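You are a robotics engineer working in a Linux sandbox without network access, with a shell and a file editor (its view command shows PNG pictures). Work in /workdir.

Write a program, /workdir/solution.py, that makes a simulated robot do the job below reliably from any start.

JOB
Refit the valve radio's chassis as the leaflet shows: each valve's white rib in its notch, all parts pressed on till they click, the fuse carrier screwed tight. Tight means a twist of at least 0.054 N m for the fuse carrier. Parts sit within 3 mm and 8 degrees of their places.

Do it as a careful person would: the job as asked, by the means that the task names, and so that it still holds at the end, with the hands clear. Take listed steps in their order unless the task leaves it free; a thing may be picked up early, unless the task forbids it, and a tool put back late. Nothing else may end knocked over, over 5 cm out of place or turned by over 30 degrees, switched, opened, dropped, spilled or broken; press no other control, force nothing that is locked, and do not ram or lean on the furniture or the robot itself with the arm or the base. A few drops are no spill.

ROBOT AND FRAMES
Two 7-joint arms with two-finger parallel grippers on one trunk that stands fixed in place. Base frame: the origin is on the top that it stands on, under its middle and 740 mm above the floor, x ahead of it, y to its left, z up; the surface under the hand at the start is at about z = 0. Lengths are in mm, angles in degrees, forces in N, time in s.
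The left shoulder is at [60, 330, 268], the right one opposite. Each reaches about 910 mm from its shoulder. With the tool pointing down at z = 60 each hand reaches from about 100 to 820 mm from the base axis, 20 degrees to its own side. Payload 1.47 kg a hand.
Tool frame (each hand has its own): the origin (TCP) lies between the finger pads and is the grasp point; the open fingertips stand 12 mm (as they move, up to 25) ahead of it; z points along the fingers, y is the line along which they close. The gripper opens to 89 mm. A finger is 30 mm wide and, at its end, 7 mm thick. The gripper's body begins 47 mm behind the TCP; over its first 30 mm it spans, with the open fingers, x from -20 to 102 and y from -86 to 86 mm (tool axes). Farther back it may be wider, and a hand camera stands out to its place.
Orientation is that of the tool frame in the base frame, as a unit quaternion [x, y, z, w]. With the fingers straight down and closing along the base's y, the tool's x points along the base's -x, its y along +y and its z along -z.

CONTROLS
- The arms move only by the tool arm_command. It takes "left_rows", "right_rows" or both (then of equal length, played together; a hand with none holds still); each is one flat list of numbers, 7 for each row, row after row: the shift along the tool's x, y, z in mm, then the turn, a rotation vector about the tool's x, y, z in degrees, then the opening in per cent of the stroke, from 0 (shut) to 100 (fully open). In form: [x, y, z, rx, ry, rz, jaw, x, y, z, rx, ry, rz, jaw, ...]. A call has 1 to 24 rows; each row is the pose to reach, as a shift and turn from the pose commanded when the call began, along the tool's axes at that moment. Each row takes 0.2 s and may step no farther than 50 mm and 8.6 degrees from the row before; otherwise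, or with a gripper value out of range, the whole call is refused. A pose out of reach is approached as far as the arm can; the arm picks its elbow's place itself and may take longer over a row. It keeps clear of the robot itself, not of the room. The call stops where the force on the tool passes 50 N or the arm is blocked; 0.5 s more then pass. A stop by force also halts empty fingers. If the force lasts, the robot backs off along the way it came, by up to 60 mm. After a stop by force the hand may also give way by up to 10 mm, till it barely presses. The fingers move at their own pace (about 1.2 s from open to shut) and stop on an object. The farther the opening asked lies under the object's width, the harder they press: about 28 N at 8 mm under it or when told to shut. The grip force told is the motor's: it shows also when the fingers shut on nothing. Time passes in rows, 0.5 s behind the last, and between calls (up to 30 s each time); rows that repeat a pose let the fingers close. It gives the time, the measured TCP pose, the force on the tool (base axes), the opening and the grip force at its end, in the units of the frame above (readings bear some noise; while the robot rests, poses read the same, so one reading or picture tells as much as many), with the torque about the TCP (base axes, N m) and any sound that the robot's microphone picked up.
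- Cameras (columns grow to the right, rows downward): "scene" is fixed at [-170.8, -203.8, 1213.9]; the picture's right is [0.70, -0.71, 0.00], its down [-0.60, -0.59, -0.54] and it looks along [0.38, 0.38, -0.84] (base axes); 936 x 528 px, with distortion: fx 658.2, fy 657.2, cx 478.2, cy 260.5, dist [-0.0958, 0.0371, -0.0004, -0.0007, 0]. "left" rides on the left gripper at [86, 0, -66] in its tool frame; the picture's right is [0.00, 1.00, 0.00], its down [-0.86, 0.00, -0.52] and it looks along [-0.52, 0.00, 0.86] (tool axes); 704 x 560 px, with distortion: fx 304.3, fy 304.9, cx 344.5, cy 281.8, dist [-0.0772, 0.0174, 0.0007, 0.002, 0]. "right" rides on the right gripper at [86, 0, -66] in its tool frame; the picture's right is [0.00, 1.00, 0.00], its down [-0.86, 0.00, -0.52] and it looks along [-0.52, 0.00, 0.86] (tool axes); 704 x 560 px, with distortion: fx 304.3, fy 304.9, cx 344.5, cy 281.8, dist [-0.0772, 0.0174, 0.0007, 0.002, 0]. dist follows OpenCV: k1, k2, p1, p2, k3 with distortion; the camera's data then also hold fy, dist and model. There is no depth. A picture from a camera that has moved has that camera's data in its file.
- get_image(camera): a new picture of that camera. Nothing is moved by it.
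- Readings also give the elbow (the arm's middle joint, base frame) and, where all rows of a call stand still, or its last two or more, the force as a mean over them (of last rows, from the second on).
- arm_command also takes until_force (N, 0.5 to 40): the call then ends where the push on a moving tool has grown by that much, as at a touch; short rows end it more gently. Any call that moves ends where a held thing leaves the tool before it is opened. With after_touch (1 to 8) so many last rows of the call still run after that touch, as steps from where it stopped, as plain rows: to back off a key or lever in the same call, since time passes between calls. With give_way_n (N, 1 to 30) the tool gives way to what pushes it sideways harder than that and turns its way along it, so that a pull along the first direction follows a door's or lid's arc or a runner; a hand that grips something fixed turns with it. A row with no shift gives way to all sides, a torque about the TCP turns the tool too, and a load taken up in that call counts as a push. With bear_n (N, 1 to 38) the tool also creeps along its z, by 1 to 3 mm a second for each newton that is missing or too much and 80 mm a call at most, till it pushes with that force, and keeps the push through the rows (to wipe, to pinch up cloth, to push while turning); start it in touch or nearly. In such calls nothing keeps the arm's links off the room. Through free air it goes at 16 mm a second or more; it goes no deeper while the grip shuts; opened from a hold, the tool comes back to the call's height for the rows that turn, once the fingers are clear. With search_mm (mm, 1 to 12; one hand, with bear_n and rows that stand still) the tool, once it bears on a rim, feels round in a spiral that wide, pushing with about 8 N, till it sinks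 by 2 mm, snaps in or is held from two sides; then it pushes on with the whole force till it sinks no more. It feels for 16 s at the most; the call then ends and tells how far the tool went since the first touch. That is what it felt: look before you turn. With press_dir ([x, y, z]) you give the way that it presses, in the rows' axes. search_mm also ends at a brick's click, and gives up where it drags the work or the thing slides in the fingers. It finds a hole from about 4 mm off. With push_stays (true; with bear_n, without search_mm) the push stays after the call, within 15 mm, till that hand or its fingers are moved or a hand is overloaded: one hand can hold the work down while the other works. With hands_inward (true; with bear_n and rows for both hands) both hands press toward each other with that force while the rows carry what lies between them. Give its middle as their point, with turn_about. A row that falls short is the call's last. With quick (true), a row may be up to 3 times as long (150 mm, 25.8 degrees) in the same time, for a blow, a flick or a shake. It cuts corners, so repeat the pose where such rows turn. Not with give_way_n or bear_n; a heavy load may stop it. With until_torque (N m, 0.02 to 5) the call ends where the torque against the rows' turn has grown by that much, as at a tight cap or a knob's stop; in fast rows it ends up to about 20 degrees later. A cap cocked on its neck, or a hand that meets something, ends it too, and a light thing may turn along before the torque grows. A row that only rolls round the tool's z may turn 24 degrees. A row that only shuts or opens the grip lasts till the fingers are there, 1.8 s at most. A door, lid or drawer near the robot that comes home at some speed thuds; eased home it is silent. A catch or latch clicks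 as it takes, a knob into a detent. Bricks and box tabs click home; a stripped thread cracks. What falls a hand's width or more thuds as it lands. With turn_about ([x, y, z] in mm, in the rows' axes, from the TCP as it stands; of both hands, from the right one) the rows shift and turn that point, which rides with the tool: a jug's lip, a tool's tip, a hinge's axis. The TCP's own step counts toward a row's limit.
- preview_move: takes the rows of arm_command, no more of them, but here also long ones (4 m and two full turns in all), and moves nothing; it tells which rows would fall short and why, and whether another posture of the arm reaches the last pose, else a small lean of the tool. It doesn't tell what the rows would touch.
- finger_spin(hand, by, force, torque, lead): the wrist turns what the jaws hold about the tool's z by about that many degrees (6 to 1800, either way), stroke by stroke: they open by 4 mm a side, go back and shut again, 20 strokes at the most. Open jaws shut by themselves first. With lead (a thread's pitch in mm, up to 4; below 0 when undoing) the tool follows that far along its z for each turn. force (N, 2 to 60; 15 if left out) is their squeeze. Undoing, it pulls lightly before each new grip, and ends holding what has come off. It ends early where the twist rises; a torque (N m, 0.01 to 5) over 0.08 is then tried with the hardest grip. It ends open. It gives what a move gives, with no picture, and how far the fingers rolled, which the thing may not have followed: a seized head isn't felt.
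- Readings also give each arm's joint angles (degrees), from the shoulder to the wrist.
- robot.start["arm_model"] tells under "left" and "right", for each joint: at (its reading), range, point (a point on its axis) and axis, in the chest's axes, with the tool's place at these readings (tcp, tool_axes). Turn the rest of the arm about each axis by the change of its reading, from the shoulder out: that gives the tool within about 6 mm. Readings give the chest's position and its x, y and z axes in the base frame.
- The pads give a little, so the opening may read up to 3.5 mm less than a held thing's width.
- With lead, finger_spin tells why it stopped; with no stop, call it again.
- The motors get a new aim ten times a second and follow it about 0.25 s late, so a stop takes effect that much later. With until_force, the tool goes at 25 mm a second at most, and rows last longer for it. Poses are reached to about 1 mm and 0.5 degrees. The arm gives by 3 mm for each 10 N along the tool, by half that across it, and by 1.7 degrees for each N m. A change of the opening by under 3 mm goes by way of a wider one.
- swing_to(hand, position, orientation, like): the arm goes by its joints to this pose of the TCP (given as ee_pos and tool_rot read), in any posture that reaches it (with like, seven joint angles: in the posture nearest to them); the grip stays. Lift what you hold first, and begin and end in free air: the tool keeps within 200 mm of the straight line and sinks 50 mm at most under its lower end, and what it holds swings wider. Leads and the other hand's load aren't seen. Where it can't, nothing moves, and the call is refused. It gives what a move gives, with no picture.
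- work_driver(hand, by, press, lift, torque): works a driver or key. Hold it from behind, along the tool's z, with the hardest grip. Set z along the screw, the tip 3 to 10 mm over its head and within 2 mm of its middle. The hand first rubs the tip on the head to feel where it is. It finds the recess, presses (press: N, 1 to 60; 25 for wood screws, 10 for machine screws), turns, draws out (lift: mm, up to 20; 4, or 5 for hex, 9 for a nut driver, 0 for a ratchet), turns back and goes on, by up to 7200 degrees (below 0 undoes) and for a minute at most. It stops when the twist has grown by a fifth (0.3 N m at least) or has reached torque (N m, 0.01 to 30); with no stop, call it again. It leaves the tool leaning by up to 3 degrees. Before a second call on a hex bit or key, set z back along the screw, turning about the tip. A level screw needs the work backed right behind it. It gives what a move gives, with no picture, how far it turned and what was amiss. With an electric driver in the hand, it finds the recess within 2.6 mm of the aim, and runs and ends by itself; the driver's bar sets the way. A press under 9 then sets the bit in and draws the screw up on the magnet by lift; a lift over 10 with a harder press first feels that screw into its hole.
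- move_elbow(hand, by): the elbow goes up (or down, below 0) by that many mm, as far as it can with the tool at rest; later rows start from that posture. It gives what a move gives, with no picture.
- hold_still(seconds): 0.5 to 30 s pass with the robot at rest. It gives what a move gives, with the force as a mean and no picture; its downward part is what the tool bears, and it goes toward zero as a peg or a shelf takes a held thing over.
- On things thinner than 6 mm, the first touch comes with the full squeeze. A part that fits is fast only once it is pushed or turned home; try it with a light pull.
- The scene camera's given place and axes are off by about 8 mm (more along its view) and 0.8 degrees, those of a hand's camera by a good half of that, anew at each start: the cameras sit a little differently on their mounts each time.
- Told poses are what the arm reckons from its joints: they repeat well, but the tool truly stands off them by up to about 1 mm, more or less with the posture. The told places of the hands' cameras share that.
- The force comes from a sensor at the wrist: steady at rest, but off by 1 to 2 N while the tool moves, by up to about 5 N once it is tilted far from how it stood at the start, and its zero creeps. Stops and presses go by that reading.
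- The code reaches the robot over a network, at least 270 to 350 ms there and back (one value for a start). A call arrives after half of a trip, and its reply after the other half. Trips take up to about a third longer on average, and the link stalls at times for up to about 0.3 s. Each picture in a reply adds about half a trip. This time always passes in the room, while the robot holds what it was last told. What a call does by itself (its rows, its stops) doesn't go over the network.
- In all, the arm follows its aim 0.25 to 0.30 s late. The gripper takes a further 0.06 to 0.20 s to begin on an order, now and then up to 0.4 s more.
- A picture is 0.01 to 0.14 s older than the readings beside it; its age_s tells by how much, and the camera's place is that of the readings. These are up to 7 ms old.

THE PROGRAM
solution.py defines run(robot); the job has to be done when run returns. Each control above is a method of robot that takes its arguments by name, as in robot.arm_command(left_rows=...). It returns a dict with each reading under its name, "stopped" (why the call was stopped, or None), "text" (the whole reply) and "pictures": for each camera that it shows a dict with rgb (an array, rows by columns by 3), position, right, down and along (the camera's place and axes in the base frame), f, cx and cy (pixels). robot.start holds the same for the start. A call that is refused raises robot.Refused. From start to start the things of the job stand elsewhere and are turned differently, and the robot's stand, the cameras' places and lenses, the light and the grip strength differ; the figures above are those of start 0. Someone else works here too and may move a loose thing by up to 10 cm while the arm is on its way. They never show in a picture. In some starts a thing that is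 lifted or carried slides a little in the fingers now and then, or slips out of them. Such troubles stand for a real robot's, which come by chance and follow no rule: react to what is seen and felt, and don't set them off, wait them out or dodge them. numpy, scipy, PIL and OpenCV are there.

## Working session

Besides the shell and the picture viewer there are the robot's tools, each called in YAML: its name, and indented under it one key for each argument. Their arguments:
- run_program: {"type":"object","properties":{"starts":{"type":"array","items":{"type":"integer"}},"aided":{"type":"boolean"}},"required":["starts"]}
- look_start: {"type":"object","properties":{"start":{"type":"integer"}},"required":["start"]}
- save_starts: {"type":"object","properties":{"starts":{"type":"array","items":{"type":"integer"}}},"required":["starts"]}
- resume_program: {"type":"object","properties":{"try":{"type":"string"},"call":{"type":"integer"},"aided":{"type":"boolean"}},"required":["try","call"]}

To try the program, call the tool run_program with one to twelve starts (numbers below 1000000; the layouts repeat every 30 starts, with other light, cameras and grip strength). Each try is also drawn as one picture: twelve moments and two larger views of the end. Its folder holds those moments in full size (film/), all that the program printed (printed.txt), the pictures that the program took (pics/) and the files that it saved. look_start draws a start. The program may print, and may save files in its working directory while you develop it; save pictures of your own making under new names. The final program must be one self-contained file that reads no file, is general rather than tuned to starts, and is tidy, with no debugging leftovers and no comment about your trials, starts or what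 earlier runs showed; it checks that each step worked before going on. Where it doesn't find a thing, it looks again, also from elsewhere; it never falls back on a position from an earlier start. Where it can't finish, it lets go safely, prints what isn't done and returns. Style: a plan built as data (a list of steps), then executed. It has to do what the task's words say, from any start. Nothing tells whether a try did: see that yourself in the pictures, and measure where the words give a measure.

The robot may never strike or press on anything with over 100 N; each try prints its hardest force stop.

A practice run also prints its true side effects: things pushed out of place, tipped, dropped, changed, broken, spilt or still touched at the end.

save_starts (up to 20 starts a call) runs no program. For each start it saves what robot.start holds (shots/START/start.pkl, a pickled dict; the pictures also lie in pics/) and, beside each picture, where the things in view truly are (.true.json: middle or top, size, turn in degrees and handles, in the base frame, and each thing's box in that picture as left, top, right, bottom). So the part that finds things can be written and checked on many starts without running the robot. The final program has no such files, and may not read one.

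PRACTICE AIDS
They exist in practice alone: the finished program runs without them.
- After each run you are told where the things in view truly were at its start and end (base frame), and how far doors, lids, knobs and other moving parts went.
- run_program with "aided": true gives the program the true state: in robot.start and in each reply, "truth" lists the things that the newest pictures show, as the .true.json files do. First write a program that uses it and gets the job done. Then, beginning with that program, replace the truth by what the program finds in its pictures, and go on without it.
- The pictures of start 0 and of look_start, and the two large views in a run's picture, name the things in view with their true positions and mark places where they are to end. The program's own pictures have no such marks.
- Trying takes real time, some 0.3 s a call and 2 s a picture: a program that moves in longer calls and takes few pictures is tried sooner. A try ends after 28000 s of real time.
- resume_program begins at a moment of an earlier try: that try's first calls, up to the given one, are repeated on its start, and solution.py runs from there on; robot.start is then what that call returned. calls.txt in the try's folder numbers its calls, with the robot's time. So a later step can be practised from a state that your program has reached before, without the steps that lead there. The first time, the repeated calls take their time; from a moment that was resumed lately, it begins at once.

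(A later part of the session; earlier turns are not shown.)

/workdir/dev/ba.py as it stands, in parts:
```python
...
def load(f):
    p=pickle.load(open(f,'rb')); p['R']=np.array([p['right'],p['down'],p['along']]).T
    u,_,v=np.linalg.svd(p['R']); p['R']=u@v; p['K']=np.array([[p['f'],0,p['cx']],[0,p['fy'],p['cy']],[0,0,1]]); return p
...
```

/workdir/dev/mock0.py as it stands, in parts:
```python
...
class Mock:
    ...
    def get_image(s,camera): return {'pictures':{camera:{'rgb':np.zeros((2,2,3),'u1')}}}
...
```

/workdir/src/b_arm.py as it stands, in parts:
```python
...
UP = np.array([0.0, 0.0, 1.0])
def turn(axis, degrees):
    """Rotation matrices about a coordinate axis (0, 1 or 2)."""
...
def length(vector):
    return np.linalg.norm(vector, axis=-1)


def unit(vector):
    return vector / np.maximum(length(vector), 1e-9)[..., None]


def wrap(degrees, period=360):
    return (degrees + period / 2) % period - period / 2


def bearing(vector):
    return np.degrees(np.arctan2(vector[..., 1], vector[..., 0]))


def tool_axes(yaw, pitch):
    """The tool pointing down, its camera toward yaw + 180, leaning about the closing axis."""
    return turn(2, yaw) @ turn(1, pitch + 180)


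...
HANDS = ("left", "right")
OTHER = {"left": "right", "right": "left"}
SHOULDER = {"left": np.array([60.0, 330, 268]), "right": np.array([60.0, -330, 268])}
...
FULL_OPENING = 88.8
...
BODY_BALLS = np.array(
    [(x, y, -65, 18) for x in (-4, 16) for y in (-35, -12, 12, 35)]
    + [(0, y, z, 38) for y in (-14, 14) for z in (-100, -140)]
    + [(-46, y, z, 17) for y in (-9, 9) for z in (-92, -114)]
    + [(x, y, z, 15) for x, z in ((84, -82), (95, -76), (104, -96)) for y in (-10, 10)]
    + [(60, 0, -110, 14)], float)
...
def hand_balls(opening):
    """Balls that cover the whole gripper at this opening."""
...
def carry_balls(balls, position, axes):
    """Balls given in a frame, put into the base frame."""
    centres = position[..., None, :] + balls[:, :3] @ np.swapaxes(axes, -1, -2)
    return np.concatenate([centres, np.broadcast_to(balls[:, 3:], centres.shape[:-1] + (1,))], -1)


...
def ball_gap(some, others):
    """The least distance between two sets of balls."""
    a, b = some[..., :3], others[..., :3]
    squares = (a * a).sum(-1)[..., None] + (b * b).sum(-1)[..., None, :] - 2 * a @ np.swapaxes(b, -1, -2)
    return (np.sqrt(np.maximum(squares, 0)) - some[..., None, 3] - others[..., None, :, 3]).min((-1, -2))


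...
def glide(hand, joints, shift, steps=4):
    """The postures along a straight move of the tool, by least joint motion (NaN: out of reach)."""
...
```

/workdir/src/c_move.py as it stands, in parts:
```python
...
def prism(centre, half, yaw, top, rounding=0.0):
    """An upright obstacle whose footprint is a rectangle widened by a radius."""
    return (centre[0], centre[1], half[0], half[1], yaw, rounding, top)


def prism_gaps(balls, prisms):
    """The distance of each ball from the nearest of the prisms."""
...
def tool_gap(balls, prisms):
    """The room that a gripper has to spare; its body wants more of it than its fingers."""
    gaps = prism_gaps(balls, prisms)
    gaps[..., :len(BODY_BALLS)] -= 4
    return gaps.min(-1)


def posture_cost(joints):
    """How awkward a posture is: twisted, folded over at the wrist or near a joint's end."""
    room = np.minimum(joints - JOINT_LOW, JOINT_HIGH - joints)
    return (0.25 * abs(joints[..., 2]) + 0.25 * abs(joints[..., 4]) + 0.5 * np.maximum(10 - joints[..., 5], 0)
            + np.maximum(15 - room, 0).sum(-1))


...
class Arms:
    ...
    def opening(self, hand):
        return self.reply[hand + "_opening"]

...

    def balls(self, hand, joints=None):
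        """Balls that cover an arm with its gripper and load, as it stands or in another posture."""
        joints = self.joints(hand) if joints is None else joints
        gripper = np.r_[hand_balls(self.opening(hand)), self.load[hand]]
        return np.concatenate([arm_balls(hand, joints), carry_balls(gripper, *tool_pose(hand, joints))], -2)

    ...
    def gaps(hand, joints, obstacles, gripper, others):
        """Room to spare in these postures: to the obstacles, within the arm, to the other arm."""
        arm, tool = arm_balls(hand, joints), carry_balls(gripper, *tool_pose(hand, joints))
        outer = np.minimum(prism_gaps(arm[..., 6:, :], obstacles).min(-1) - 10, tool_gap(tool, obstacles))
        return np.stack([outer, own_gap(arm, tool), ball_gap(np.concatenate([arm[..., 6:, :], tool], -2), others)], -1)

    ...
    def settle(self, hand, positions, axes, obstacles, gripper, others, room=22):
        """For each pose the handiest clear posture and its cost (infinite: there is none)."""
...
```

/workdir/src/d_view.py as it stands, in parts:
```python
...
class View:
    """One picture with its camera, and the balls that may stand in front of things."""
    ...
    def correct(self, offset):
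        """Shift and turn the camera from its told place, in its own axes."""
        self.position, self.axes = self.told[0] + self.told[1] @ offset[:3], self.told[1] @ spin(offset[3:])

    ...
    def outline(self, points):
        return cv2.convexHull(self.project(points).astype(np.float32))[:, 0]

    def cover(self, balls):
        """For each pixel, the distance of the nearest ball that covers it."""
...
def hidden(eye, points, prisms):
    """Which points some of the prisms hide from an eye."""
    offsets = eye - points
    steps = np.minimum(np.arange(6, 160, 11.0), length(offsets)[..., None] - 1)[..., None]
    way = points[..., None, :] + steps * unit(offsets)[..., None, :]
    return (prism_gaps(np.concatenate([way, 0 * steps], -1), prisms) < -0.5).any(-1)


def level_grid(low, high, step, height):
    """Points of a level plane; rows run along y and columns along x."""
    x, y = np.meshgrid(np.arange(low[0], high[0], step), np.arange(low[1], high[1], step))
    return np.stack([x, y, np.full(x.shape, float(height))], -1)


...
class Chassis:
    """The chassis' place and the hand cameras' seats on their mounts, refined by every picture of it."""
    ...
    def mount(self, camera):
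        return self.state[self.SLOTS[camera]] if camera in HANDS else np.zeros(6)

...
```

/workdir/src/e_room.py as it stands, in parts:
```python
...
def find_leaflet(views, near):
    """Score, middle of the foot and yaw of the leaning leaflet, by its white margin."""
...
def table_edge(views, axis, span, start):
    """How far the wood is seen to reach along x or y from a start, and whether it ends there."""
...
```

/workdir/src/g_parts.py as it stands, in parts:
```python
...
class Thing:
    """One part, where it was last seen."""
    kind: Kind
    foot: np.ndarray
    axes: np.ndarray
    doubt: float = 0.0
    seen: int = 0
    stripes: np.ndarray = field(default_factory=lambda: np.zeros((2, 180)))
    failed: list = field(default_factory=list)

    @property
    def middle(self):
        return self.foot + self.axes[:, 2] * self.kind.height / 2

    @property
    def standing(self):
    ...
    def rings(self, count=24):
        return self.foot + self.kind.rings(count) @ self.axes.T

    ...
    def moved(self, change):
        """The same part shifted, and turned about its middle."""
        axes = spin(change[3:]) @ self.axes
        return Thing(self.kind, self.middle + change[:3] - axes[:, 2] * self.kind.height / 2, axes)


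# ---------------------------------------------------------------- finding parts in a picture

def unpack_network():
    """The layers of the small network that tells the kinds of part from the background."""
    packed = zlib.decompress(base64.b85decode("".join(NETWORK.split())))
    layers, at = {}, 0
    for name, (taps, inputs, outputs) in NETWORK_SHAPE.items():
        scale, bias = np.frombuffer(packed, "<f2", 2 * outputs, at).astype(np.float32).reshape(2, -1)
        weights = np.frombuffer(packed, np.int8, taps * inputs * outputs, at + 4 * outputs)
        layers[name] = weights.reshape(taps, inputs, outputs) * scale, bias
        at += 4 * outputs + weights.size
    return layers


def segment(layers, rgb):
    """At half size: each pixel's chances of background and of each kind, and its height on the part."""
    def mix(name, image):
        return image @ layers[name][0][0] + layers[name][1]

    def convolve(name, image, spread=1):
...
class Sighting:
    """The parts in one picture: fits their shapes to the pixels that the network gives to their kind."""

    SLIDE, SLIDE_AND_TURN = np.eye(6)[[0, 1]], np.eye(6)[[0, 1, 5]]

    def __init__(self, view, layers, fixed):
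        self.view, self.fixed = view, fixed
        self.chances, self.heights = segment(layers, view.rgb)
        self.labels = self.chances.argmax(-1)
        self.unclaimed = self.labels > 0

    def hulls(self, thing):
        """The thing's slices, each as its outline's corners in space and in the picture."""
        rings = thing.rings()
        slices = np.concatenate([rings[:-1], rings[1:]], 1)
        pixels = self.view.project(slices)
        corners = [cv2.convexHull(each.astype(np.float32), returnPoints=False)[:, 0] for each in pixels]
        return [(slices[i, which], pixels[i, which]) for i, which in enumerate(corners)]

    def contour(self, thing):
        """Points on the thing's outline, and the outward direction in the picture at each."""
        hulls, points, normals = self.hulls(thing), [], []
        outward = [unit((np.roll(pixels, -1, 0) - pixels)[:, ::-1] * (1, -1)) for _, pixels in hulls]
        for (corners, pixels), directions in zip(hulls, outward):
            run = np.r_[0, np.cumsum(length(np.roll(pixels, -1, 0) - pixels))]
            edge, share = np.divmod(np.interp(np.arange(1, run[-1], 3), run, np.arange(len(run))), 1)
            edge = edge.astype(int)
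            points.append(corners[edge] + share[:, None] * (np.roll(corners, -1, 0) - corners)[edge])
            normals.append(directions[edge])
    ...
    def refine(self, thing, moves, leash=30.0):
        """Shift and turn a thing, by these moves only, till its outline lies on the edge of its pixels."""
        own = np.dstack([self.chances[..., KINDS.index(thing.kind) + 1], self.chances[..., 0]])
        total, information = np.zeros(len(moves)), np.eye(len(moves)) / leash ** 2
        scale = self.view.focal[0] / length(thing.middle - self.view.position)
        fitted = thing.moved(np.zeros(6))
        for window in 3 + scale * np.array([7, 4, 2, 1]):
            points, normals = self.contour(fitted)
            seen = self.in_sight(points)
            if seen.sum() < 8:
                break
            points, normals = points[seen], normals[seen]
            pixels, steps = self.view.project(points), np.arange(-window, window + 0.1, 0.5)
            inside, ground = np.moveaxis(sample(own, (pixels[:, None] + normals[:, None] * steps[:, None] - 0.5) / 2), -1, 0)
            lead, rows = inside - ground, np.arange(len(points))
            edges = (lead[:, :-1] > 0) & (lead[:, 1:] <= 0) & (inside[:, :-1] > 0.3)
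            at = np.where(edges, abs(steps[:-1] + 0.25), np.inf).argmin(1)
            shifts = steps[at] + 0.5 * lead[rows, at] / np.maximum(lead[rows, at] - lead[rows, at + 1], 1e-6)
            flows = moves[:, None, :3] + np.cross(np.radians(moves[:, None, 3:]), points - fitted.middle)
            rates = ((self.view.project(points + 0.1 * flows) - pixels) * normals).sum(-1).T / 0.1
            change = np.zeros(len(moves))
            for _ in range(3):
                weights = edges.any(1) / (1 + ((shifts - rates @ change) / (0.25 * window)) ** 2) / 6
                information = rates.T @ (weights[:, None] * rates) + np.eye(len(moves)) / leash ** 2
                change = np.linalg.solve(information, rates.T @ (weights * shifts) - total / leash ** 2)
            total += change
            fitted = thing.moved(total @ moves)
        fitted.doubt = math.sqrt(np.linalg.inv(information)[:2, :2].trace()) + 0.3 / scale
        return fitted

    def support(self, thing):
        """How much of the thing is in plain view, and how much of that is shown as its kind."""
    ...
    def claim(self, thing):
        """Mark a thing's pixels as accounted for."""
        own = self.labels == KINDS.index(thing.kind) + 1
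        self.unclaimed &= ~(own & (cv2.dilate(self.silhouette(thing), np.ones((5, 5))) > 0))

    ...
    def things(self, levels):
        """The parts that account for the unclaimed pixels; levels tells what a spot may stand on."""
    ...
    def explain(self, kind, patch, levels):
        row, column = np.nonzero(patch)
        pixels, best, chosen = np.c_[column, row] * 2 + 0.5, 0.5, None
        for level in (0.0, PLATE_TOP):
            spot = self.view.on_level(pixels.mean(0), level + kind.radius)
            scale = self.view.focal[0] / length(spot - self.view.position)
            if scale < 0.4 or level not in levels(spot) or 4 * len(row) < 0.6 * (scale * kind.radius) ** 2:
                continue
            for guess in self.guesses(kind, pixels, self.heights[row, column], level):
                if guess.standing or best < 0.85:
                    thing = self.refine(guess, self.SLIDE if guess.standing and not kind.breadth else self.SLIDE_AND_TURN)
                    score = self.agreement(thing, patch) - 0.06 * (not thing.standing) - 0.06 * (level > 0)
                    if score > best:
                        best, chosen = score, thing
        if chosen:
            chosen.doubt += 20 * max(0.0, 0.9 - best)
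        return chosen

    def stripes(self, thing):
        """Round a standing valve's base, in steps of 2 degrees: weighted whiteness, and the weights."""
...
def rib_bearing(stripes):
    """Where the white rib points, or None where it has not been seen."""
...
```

```bash
cd /workdir; cat > src/h_bench.py <<'EOF'


# ---------------------------------------------------------------- what the pictures have shown of the table

# What stands up from the bare chassis: middle, radius and top.
STUBS = [*(((u, v), 17, 55) for u, v in ((-135, 75), (-72, 75), (-135, 12), (-15, 12), (105, 12))),
         *(((u, 75), 15.5, 57) for u in (-12, 45)), *(((u, 12), 13, 84) for u in (-75, 45)),
         *(((u, -62), 4, 63) for u in (-148, -103, -58)), *(((u, -80), 4, 60) for u in (5, 69, 133)),
         ((109, 76), 14, 90), ((146, 76), 9, 95)]
TALLEST = max(kind.height for kind in KINDS)


def level_prism(top):
    return prism((0, 0), (3000, 3000), 0, top)


class Bench:
    """The walls, the leaflet, the chassis and the parts, as far as they have been seen."""

    def __init__(self, arms):
        self.arms, self.layers, self.chassis = arms, unpack_network(), Chassis()
        self.edges = np.array([660, (arms.balls("left") @ (0, 1, 0, 1)).max() + 20])
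        self.leaflet = None
        self.loose, self.fitted = [], []
        self.looks = 0
        self.cells = level_grid((-30, -630), (720, 1100), 30, 20).reshape(-1, 3)
        self.covered = np.zeros(len(self.cells))

    def room(self):
        """The mast, the walls behind the table's edges, the leaflet, and the other kit to its right."""
        back, left = self.edges + 15
        prisms = MAST + [prism((back + 1000, 0), (1000, 3000), 0, 3000), prism((0, left + 1000), (3000, 1000), 0, 3000)]
        if self.leaflet is None:
            return prisms + [prism((1430, 0), (1000, 3000), 0, 275), level_prism(150)]
        x, y, yaw = self.leaflet
        for share in np.arange(0, 1, 0.1):
            front = turn(2, yaw) @ (share * LEAFLET_RISE + (92, 0, 0))
            prisms.append(prism(front + (x, y, 0), (100, LEAFLET_HALF + 4), yaw, (share + 0.1) * LEAFLET_RISE[2]))
        return prisms + [prism((x + 100, y - 1250), (150, 550), 0, 300), prism((400, y - 1200), (400, 550), 0, 150)]

    def built(self):
        """The chassis with all that stands on it."""
        place, yaw = self.chassis.place, self.chassis.yaw
        return ([prism(place((0, 0, 0)), PLATE_HALF, yaw, PLATE_TOP),
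                 prism(place((*TRANSFORMER[0], 0)), TRANSFORMER[1], yaw, 82)]
                + [prism(place((*middle, 0)), (0, 0), 0, top, radius) for middle, radius, top in STUBS]
                + [self.seated(step).prism() for step in self.fitted])

    def obstacles(self, but=None):
        """What a gripper has to keep clear of when it goes down."""
        return (self.room() + self.built() + [level_prism(0)]
                + [thing.prism() for thing in self.loose if thing is not but])

    def airspace(self):
        """What a swing has to keep clear of, wherever the loose parts may be by now."""
        if self.leaflet is None:
            return self.room()
        return self.room() + [each for each in self.built() if each[-1] > TALLEST] + [level_prism(TALLEST)]

    def seated(self, step):
        """A step's part as it is to sit."""
        return Thing(step.kind, self.chassis.place(step.seat), turn(2, self.chassis.yaw - 90 * (step.kind.symmetry == 1)))

    def off_chassis(self, points):
        """How far points lie outside the chassis' outline."""
        local = (points - self.chassis.place((0, 0, 0))) @ turn(2, self.chassis.yaw)
        return (abs(local[..., :2]) - PLATE_HALF).max(-1)

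    def on_table(self, points, margin=0):
        """Which points lie on the stretch of the table that belongs to the job."""
        return ((points[..., :2] < self.edges - margin) & (points[..., :2] > (margin - 50, self.leaflet[1] - 570))).all(-1)

    def levels(self, spot):
        """The heights at which something seen at this spot may rest."""
        outside = self.off_chassis(spot)
        return [0.0] * bool(outside > -25 and self.on_table(spot, -30)) + [PLATE_TOP] * bool(outside < 15)

    def view(self, camera, pictures=None):
        pictures = pictures or self.arms.robot.get_image(camera=camera)["pictures"]
        view = View(camera, pictures[camera], np.concatenate([self.arms.balls(hand, laden=False) for hand in HANDS]))
        view.correct(self.chassis.mount(camera))
        return view

    def map_room(self, views):
        """Find the leaflet and the table's edges; tells whether the leaflet was there."""
        for view in views:
            view.correct(self.chassis.mount(view.camera))
        score, x, y, yaw = find_leaflet(views, self.chassis.place((0, 0, 0))[1])
        if score < 0.12:
            return False
        self.leaflet = x, y, yaw
        self.edges = np.array([max(table_edge(views, 0, (y + 250, y + 500), x)[0], x + LEAFLET_RISE[0] + 30),
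                               max(table_edge(views, 1, (50, 480), y + 300)[0], y + 400)])
        return True

    def look(self, hand, held=None):
        """Take a picture with a hand's camera and learn from it; the held part's pixels are left out."""
        view, built = self.view(hand), self.built()
        sighting = Sighting(view, self.layers, built[:2] + MAST)
        if held:
            sighting.hold(held)
        sighting.chassis_due, sighting.chassis_found = self.chassis.fit(view, built)
        sighting.true_eye = view.position, view.axes
        view.correct(self.chassis.mount(hand))
        for step in self.fitted:
            sighting.claim(self.seated(step))
        self.looks += 1
        self.absorb(sighting)
        self.covered = np.maximum(self.covered, self.clarity(view.position, view.axes, self.cells, self.arms.balls(hand)))
        return sighting

    def clarity(self, eye, axes, points, own):
        """In how many pixels a millimetre of level ground at these points shows to a hand's camera."""
        offsets = points - eye
        local, distance = offsets @ axes, length(offsets)
        clarity = (abs(local[:, :2]) < local[:, 2:] * (1.05, 0.85)).all(-1) * 304 * -offsets[:, 2] / distance ** 2
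        shown = np.flatnonzero(clarity > 0.2)
        balls = np.concatenate([own, *(self.arms.balls(hand)[:8] for hand in HANDS)])
        along = unit(offsets[shown]) @ (balls[:, :3] - eye).T
        near = (along > balls[:, 3]) & (along < distance[shown, None])
        blocked = (near & (length(balls[:, :3] - eye) ** 2 - along ** 2 < (balls[:, 3] + 5) ** 2)).any(-1)
        clarity[shown[blocked | hidden(eye, points[shown], self.built()[:2] + MAST)]] = 0
        return clarity * (clarity > 0.2)

    def absorb(self, sighting):
        """Weigh the parts found in a picture against those known."""
        fresh = sighting.things(self.levels)
        for known in self.loose:
            known.doubt = min(known.doubt + 0.2, max(known.doubt, 3))
            same = [thing for thing in fresh if thing.kind is known.kind and thing.standing == known.standing
                    and length(thing.middle - known.middle) < min(10 + 2 * (thing.doubt + known.doubt), 28)]
            if same:
                fresh.remove(same[0])
                known.merge(same[0])
                known.seen = self.looks
                continue
            plain, shown = sighting.support(known)
            if plain > 0.6 and shown < 0.2:
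                known.trust -= 2 * plain * sighting.weight(known)
        for thing in fresh:
            thing.seen = self.looks
            for known in self.loose:
                if known.trust > 0 and known.overlaps(thing):
                    known.trust, thing.trust = known.trust - max(thing.trust, 0), thing.trust - known.trust
        self.loose = [thing for thing in self.loose + fresh if thing.trust > 0]
        for thing in self.loose:
            if thing.seen == self.looks and thing.kind.symmetry == 1 and thing.standing:
                thing.stripes = thing.stripes + sighting.stripes(thing)
                thing.axes = turn(2, rib_bearing(thing.stripes) or 0)

    def stock(self, kind):
        """The loose parts of a kind, the surest first."""
        return sorted((thing for thing in self.loose if thing.kind is kind), key=lambda thing: -thing.trust)
EOF
python3 - <<'EOF'
s=open('/workdir/src/g_parts.py').read()
s=s.replace('''    doubt: float = 0.0
    seen: int = 0
''','''    doubt: float = 0.0      # how far off its place may be
    trust: float = 0.0      # how much speaks for its being there
    seen: int = 0           # the number of the last look that showed it
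''')
s=s.replace('''        return Thing(self.kind, self.middle + change[:3] - axes[:, 2] * self.kind.height / 2, axes)
''','''        return Thing(self.kind, self.middle + change[:3] - axes[:, 2] * self.kind.height / 2, axes)

    def balls(self):
        return carry_balls(self.kind.balls(), self.foot, self.axes)

    def overlaps(self, other):
        return ball_gap(self.balls(), other.balls()) < -8

    def merge(self, other):
        """Take in a new sight of the same part."""
        self.trust = min(self.trust + other.trust, 4)
        moved = length(other.middle - self.middle) > 4 + 2 * (self.doubt + other.doubt)
        if moved:
            self.stripes = np.zeros_like(self.stripes)
        if moved or other.doubt < self.doubt + 0.3:
            self.foot, self.doubt = other.foot, other.doubt
            if not self.standing:
                self.axes = other.axes
            elif self.kind.breadth:
                change = bearing(other.axes[:, 0]) - bearing(self.axes[:, 0])
                self.axes = turn(2, wrap(change, 360 / self.kind.symmetry)) @ self.axes
''')
s=s.replace('''        self.unclaimed = self.labels > 0
''','''        self.unclaimed = self.labels > 0
        self.chassis_due, self.chassis_found, self.true_eye = 0, 0, (view.position, view.axes)

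    def as_told(self, point):
        """Where a point of the chassis lies as the arm reckons it in this posture."""
        return self.view.position + self.view.axes @ ((point - self.true_eye[0]) @ self.true_eye[1])

    def scale(self, point):
        """Pixels to a millimetre at a point."""
        return self.view.focal[0] / length(point - self.view.position)

    def weight(self, thing):
        return min(self.scale(thing.middle), 1.7) ** 2 * (self.scale(thing.middle) > self.FAINTEST)

    def hold(self, thing):
        """Leave out a part that is in the hand, and what lies behind it."""
        self.claim(thing)
        self.view.robot_depth = np.minimum(self.view.robot_depth, self.view.cover(thing.balls()))
''')
s=s.replace('''    SLIDE, SLIDE_AND_TURN = np.eye(6)[[0, 1]], np.eye(6)[[0, 1, 5]]
''','''    SLIDE, SLIDE_AND_TURN = np.eye(6)[[0, 1]], np.eye(6)[[0, 1, 5]]
    FAINTEST = 0.6
''')
s=s.replace("        scale = self.view.focal[0] / length(thing.middle - self.view.position)\n        fitted = thing.moved(np.zeros(6))\n","        scale, fitted = self.scale(thing.middle), thing.moved(np.zeros(6))\n")
s=s.replace("""            scale = self.view.focal[0] / length(spot - self.view.position)
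            if scale < 0.4 or""","""            scale = self.scale(spot)
            if scale < self.FAINTEST or""")
s=s.replace("""        if chosen:
            chosen.doubt += 20 * max(0.0, 0.9 - best)
        return chosen
""","""        if chosen is None or chosen.doubt > 10:
            return None
        chosen.doubt += 20 * max(0.0, 0.85 - best)
        chosen.trust = self.weight(chosen) * min(1.0, 2.5 * (best - 0.5)) * self.support(chosen)[0]
        return chosen
""")
s=s.replace("- 0.06 * (not thing.standing) - 0.06 * (level > 0)","- 0.1 * (not thing.standing) - 0.1 * (level > 0)")
open('/workdir/src/g_parts.py','w').write(s)
s=open('/workdir/src/c_move.py').read()
s=s.replace('''    def balls(self, hand, joints=None):
        """Balls that cover an arm with its gripper and load, as it stands or in another posture."""
        joints = self.joints(hand) if joints is None else joints
        gripper = np.r_[hand_balls(self.opening(hand)), self.load[hand]]
''','''    def balls(self, hand, joints=None, laden=True):
        """Balls that cover an arm with its gripper and load, as it stands or in another posture."""
        joints = self.joints(hand) if joints is None else joints
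        gripper = np.r_[hand_balls(self.opening(hand)), self.load[hand][:None if laden else 0]]
''')
open('/workdir/src/c_move.py','w').write(s)
EOF
cat > src/i_plan.py <<'EOF'


# ---------------------------------------------------------------- choosing grips and postures

FINGER_ROOM = 5.0
PITCHES = (0, 15, 30, 45)
Stop = namedtuple("Stop", "cost joints lift")


class Grip(namedtuple("Grip", "position axes width")):
    """The tool in a part's frame, and the part's width between the pads; one grip or an array of them."""

    def tool(self, thing):
        return thing.foot + self.position @ thing.axes.T, thing.axes @ self.axes

    def part(self, kind, position, axes):
        own = axes @ self.axes.T
        return Thing(kind, position - own @ self.position, own)

    def single(self, index):
        return Grip(self.position[index], self.axes[index], self.width)

    def turned(self, yaws):
        """The same grip at other places round the part's axis."""
        return Grip(turn(2, yaws) @ self.position, turn(2, yaws) @ self.axes, self.width)


def like_turns(kind):
    """The turns about its axis that leave a part the same."""
    return np.arange(0, 360, 360 / (kind.symmetry or 24))


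def grips(thing, pitch):
    """Arrays of grips that lean by this much from a part's axis."""
    kind = thing.kind
    sides = [(np.arange(0, 360, 15), kind.radius)]
    if kind.breadth:
        sides = [(np.array([90, 270]), kind.radius), (np.array([0, 180]), kind.breadth)]
    for (yaws, half), lean in itertools.product(sides, {pitch, -pitch}):
        axes = tool_axes(yaws, lean)
        height = kind.floor + 10.3 * math.cos(math.radians(pitch)) + 15 * math.sin(math.radians(pitch))
        positions = min(height, kind.height - 4) * UP - 14 * axes[..., 2]
        grip = Grip(positions, axes, 2 * half)
        if thing.standing:
            yield grip
            continue
        places, frames = grip.tool(thing)
        level = (abs(frames[:, 2, 1]) < 0.1) & (frames[:, 2, 2] < -0.5)
        if level.any():
            tips = carry_balls(hand_balls(2 * half)[len(BODY_BALLS):], places[level], frames[level])
            rise = np.maximum(thing.rings(8)[..., 2].min() + 4 - (tips[..., 2] - tips[..., 3]).min(-1), 0)
            yield Grip(positions[level] + rise[:, None] * thing.axes[2], axes[level], 2 * half)


def squeezed(width):
    """Balls that cover the gripper while it closes on this width and opens again."""
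    return np.r_[hand_balls(width + 2 * FINGER_ROOM), hand_balls(width)[len(BODY_BALLS):]]


class Planner:
    """Finds how a hand can get to a part and to the part's place, while the other hand is parked."""

    def __init__(self, arms, bench):
        self.arms, self.bench = arms, bench

    def parkings(self, hand):
        """Clear postures with the hand high up, those farthest from the other arm first."""
        joints = np.array([(q1, q2, 0, q4, 0, 180 - q2 - q4, self.arms.joints(hand)[6].clip(-100, 100))
                           for q1 in range(-75, 31, 15) for q2, q4 in ((-20, 110), (-30, 125))], float)
        spare = self.arms.gaps(hand, joints, self.bench.airspace(), hand_balls(FULL_OPENING), self.arms.balls(OTHER[hand])[:8])
        return joints[spare[:, 0] > min(30, spare[:, 0].max() - 1)]

    def parked(self, hand):
        return self.arms.balls(hand, self.parkings(hand)[0])

    def stops(self, hand, grip, thing, laden=False):
        """For each grip on a part there: the cost, the posture in the free air above it, and how far above."""
        positions, axes = grip.tool(thing)
        costs, joints, lifts = np.full(len(axes), np.inf), np.zeros((len(axes), 7)), np.zeros(len(axes))
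        gripper, obstacles, airspace = squeezed(grip.width), self.bench.obstacles(but=thing), self.bench.airspace()
        balls = carry_balls(gripper, positions, axes)
        room = tool_gap(balls, obstacles)
        free = np.flatnonzero(room > 1.5)
        if len(free) == 0:
            return Stop(costs, joints, lifts)
        if laden:
            balls = np.concatenate([balls, np.tile(thing.balls(), (len(balls), 1, 1))], 1)
        rises = np.arange(0, 200, 12.0)
        high = tool_gap(balls[free, None] + rises[:, None, None] * (0, 0, 1, 0), airspace[len(self.bench.room()):]) > 22
        lifts[free] = rises[np.where(high.any(1), high.argmax(1), -1)]
        others = self.parked(OTHER[hand])
        joints[free], costs[free] = self.arms.settle(
            hand, positions[free] + lifts[free, None] * UP, axes[free], airspace, gripper, others, room=3)
        free = free[np.isfinite(costs[free])]
        if len(free):
            way = glide(hand, joints[free], -lifts[free, None] * UP, 3)
            spare = self.arms.gaps(hand, np.nan_to_num(way), obstacles, gripper, others).min(1)
            good = np.isfinite(way).all((1, 2)) & (spare >= (1, 20, 35)).all(-1)
            strain = abs(way[:, -1] - joints[free]).max(-1) / 4 + np.maximum(posture_cost(way[:, -1]) - 30, 0)
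            costs[free] += np.where(good, strain + 4 * np.maximum(8 - room[free], 0), np.inf)
        return Stop(costs, joints, lifts)

    def fetching(self, thing, target, pitches=PITCHES, hands=HANDS, busy=None):
        """The hand, grip and stop to pick a part with, so that it can go on to a target (None: anywhere)."""
        best = (np.inf, None)
        for pitch, hand in itertools.product(pitches, hands):
            extra = 1.5 * pitch + 20 * (hand != busy)
            if extra + 15 > best[0] or any(length(each.middle - SHOULDER[hand]) > 900 for each in (thing, target or thing)):
                continue
            for grip in grips(thing, pitch):
                stops = self.stops(hand, grip, thing)
                costs = stops.cost + extra + self.dislike(hand, grip, thing)
                if target and costs.min() < best[0]:
                    costs = costs + self.onward(hand, grip, target, np.isfinite(costs))
                index = costs.argmin()
                if costs[index] < best[0]:
                    best = costs[index], (hand, grip.single(index), Stop(*(each[index] for each in stops)))
        return best[1]

    @staticmethod
    def dislike(hand, grip, thing):
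        """The cost of grips like those that have failed, and of those that turn a rib from the camera."""
        costs = np.zeros(len(grip.axes))
        for failed_hand, failed_axes in thing.failed:
            alike = np.einsum("nij,ij->n", grip.tool(thing)[1], failed_axes) > 2.75
            costs += alike * (80 if failed_hand == hand else 40)
        return costs + 20 * (thing.kind.symmetry == 1) * (1 - grip.axes[:, 0, 0])

    def onward(self, hand, grip, target, wanted):
        """For each wanted grip the cost of putting the part on the target, in the best of its like turns."""
        costs, wanted = np.full(len(wanted), np.inf), np.flatnonzero(wanted)
        if target.kind.symmetry == 1:
            costs[wanted] = self.stops(hand, grip.single(wanted), target, laden=True).cost
        else:
            costs[wanted] = self.stops(hand, grip.single(wanted[0]).turned(like_turns(target.kind)), target, True).cost.min()
        return costs

    def putting(self, hand, grip, target, yaws):
        """The target in the best of these turns, and the stop above it; None where there is no way."""
        stops = self.stops(hand, grip.turned(yaws), target, laden=True)
        index = stops.cost.argmin()
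        if not np.isfinite(stops.cost[index]):
            return None
        return Thing(target.kind, target.foot, target.axes @ turn(2, yaws[index])), Stop(*(each[index] for each in stops))

    def spots(self, hand, near):
        """Free spots on the table that a hand can reach, the roomiest and handiest first."""
        bench = self.bench
        cells = bench.cells * (1, 1, 0)
        room = prism_gaps(np.c_[cells + UP, 0 * cells[:, 0]], bench.obstacles())
        tall = prism_gaps(np.c_[cells + 150 * UP, 0 * cells[:, 0]], bench.room())
        room = np.minimum(prism_gaps(np.c_[cells + UP, 0 * cells[:, 0]], [each for each in bench.obstacles() if each[-1] > 0]), tall - 60)
        reach = np.array([length((cells - SHOULDER[each])[:, :2]) for each in (hand, near)])
        usable = (bench.on_table(cells, 90) & (cells[:, 1] > bench.leaflet[1] - 390) & (bench.covered > 0.5)
                  & (room > 42) & ((reach > 170) & (reach < 760)).all(0))
        worth = np.minimum(room, 110) - 0.4 * np.maximum(abs(reach - 430) - 140, 0).sum(0) - 0.05 * bench.off_chassis(cells)
        chosen = []
        for cell in cells[usable][np.argsort(-worth[usable])]:
            if all(length(cell - other) > 50 for other in chosen):
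                chosen.append(cell)
        return chosen
EOF
sed -i '/room = prism_gaps(np.c_\[cells + UP, 0 \* cells\[:, 0\]\], bench.obstacles())/d' src/i_plan.py; cat dev/e4.py | sed -n 1,75p | cut -c1-260
```

```text
import os,time,re
LOG=open('log.txt','w')
def log(*a): print(*a,file=LOG,flush=True)
class Spy:
    def __init__(s,r): s.r=r; s.start=r.start; s.Refused=r.Refused; s.calls=[]
    def __getattr__(s,n):
        def f(**kw):
            try: o=getattr(s.r,n)(**kw)
            except s.r.Refused as e: log('REFUSED',n,e); raise
            if n!='get_image':
                s.calls.append((n,kw,{k:v for k,v in o.items() if k not in('pictures','truth')})); pickle.dump(s.calls,open('calls.pkl','wb'))
                h=kw.get('hand') or ('left' if 'left_rows' in kw else 'right')
                ex=[l for l in o['text'].split('\n') if not re.match(r'(time|left_|right_|chest|head pan|(left|right) joints allow)',l)]
                if n=='preview_move': log(n,o['text'])
                else: log(len(s.calls),n[:5],{k:v for k,v in kw.items() if not k.endswith('rows') and k not in('position','orientation','like','hand')},h[0],o['time'],o[h+'_ee_pos'],'F',o[h+'_wrist_force'],'M',o[h+'_moment'],'o',o[h+'_opening'],o[h+'_finger_fo
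            return o
        return f
def best(b,h,p,R):
    Q=ik(h,np.array(p,float),R,np.arange(-172,173,2.)).reshape(-1,7)
    Q=Q[((Q>LOW+3)&(Q<HIGH-3)).all(1)]
    if not len(Q): return None
    P,_=fk(h,Q); c=-P[:,3,2]+.3*abs(Q[:,2])+.3*abs(Q[:,4])+2*np.maximum(0,P[:,3,1]-420)
    return Q[c.argmin()]
def swing(b,h,p,R):
    q=best(b,h,p,R)
    if q is None: log('no ik',p); return False
    q0=np.array(b.last[h+'_joint angles']); t0=b.last['time']
    try: b.last=b.r.swing_to(hand=h,position=[float(x) for x in p],orientation=Rot.from_matrix(R).as_quat().tolist(),like=q.tolist())
    except b.r.Refused: log('   want',q.round()); return False
    b.cmd[h]=(np.array(p,float),R); log('   dt %.1f'%(b.last['time']-t0),'from',q0.round(),'want',q.round(),'got',np.round(b.last[h+'_joint angles'])); return True
def C(u,v,z): return np.array([340+v,100-u,z*1.])
def pct(w): return max(0,min(100,w/.89))
def pick(b,h,name,xy,z,yaw,w):
    log('== pick',name); R=rz(yaw)@DOWN
    swing(b,h,[*xy,170],R); b.go(h,[*xy,140],R,jaw=pct(w+16),hold=2); b.shot(h,name+'_pre')
    b.go(h,[*xy,z+15],R); b.go(h,[*xy,z],R,step=8,hold=1); b.go(h,[*xy,z],R,jaw=pct(w-12)); b.go(h,[*xy,190],R)
def put(b,h,name,t,z_touch,z_seat,yaw,w,search=False,off=(0,0),release=True):
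    log('== put',name,off); R=rz(yaw)@DOWN; x,y=t[0]+off[0],t[1]+off[1]
    swing(b,h,[x,y,max(190,z_touch+40)],R); b.go(h,[x,y,z_touch+10],R,hold=2); b.shot(h,name+'_over')
    b.go(h,[x,y,z_seat-3],R,step=5,until_force=4); b.cmd[h]=b.pose(h)
    z=b.pose(h)[0][2]; log('   touch',z,'expect',z_touch,'seat',z_seat)
    still=[0,0,0,0,0,0,b.jaw[h]]
    if z>z_seat+5:
        b.last=b.r.arm_command(**{h+'_rows':still*3},bear_n=12,search_mm=3)
    for f in (8,14,20,28):
        b.last=b.r.arm_command(**{h+'_rows':still*6},bear_n=f)
        if 'click' in b.last['text']: break
    b.cmd[h]=b.pose(h)
    if release: let(b,h,name,w)
def let(b,h,name,w):
    p,R=b.pose(h); b.cmd[h]=(p,R); b.go(h,p,R,jaw=pct(w+12)); b.go(h,p+[0,0,60],R,hold=2); b.shot(h,name+'_done'); b.go(h,[p[0],p[1],220],R)
def run(robot):
    n=int(re.findall(r'start(\d+)',os.getcwd())[-1]); b=B(Spy(robot))
    if n==8:
        swing(b,'left',[300,400,400],rz(-60)@DOWN); h='right'
        pick(b,h,'knob',(284,-232),27.5,0,26); put(b,h,'knob',C(133,-80,0),87.5,75,0,26)
        pick(b,h,'knob2',(398.6,-186.5),27.5,90,26); put(b,h,'knob2',C(69,-80,0),87.5,75,0,26,off=(1.5,0))
        pick(b,h,'link',(200,-83),36,-73+90,14); put(b,h,'link',C(109,76,0),126,118,0,14)
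        pick(b,h,'cap',(437,-117),58,0,25); put(b,h,'cap',C(45,75,0),115,103,0,25)
        pick(b,h,'filter',(334,-128),52,-30,31); put(b,h,'filter',C(45,12,0),137,97,0,31)
    if n==38:
        swing(b,'right',[350,-450,400],rz(30)@DOWN); h='left'
        pick(b,h,'coil',(292,494),42,-80,21); put(b,h,'coil',C(-148,-62,0),105,87,-30,21)
        pick(b,h,'fuse',(468,408),39,-135,19); put(b,h,'fuse',C(146,76,0),134,124,90,19,release=False)
        for i in range(4):
            b.last=b.r.finger_spin(hand=h,by=360,force=15,torque=.07,lead=1.)
            if 'twist' in b.last['text'] and i>1: break
        let(b,h,'fuse',19)
        pick(b,h,'red',(293,430),66,174+90-360,29); put(b,h,'red',C(-135,12,0),121,111,0,29)
        pick(b,h,'silver',(381,337),84,80+90,33); put(b,h,'silver',C(-72,75,0),139,129,0,33,off=(0,1.5))
        pick(b,h,'can',(182,-162),64,-90,39); put(b,h,'can',C(-135,12,0),185,109,0,39)
    if n==68:
        R=rz(-90)@ry(-59)@DOWN
        def view(name,t,d=170):
            b.camto('left',np.array(t)+[0,d,0],R,hold=2); b.shot('left',name); pickle.dump(b.pose('right'),open(name+'_r.pkl','wb'))
```

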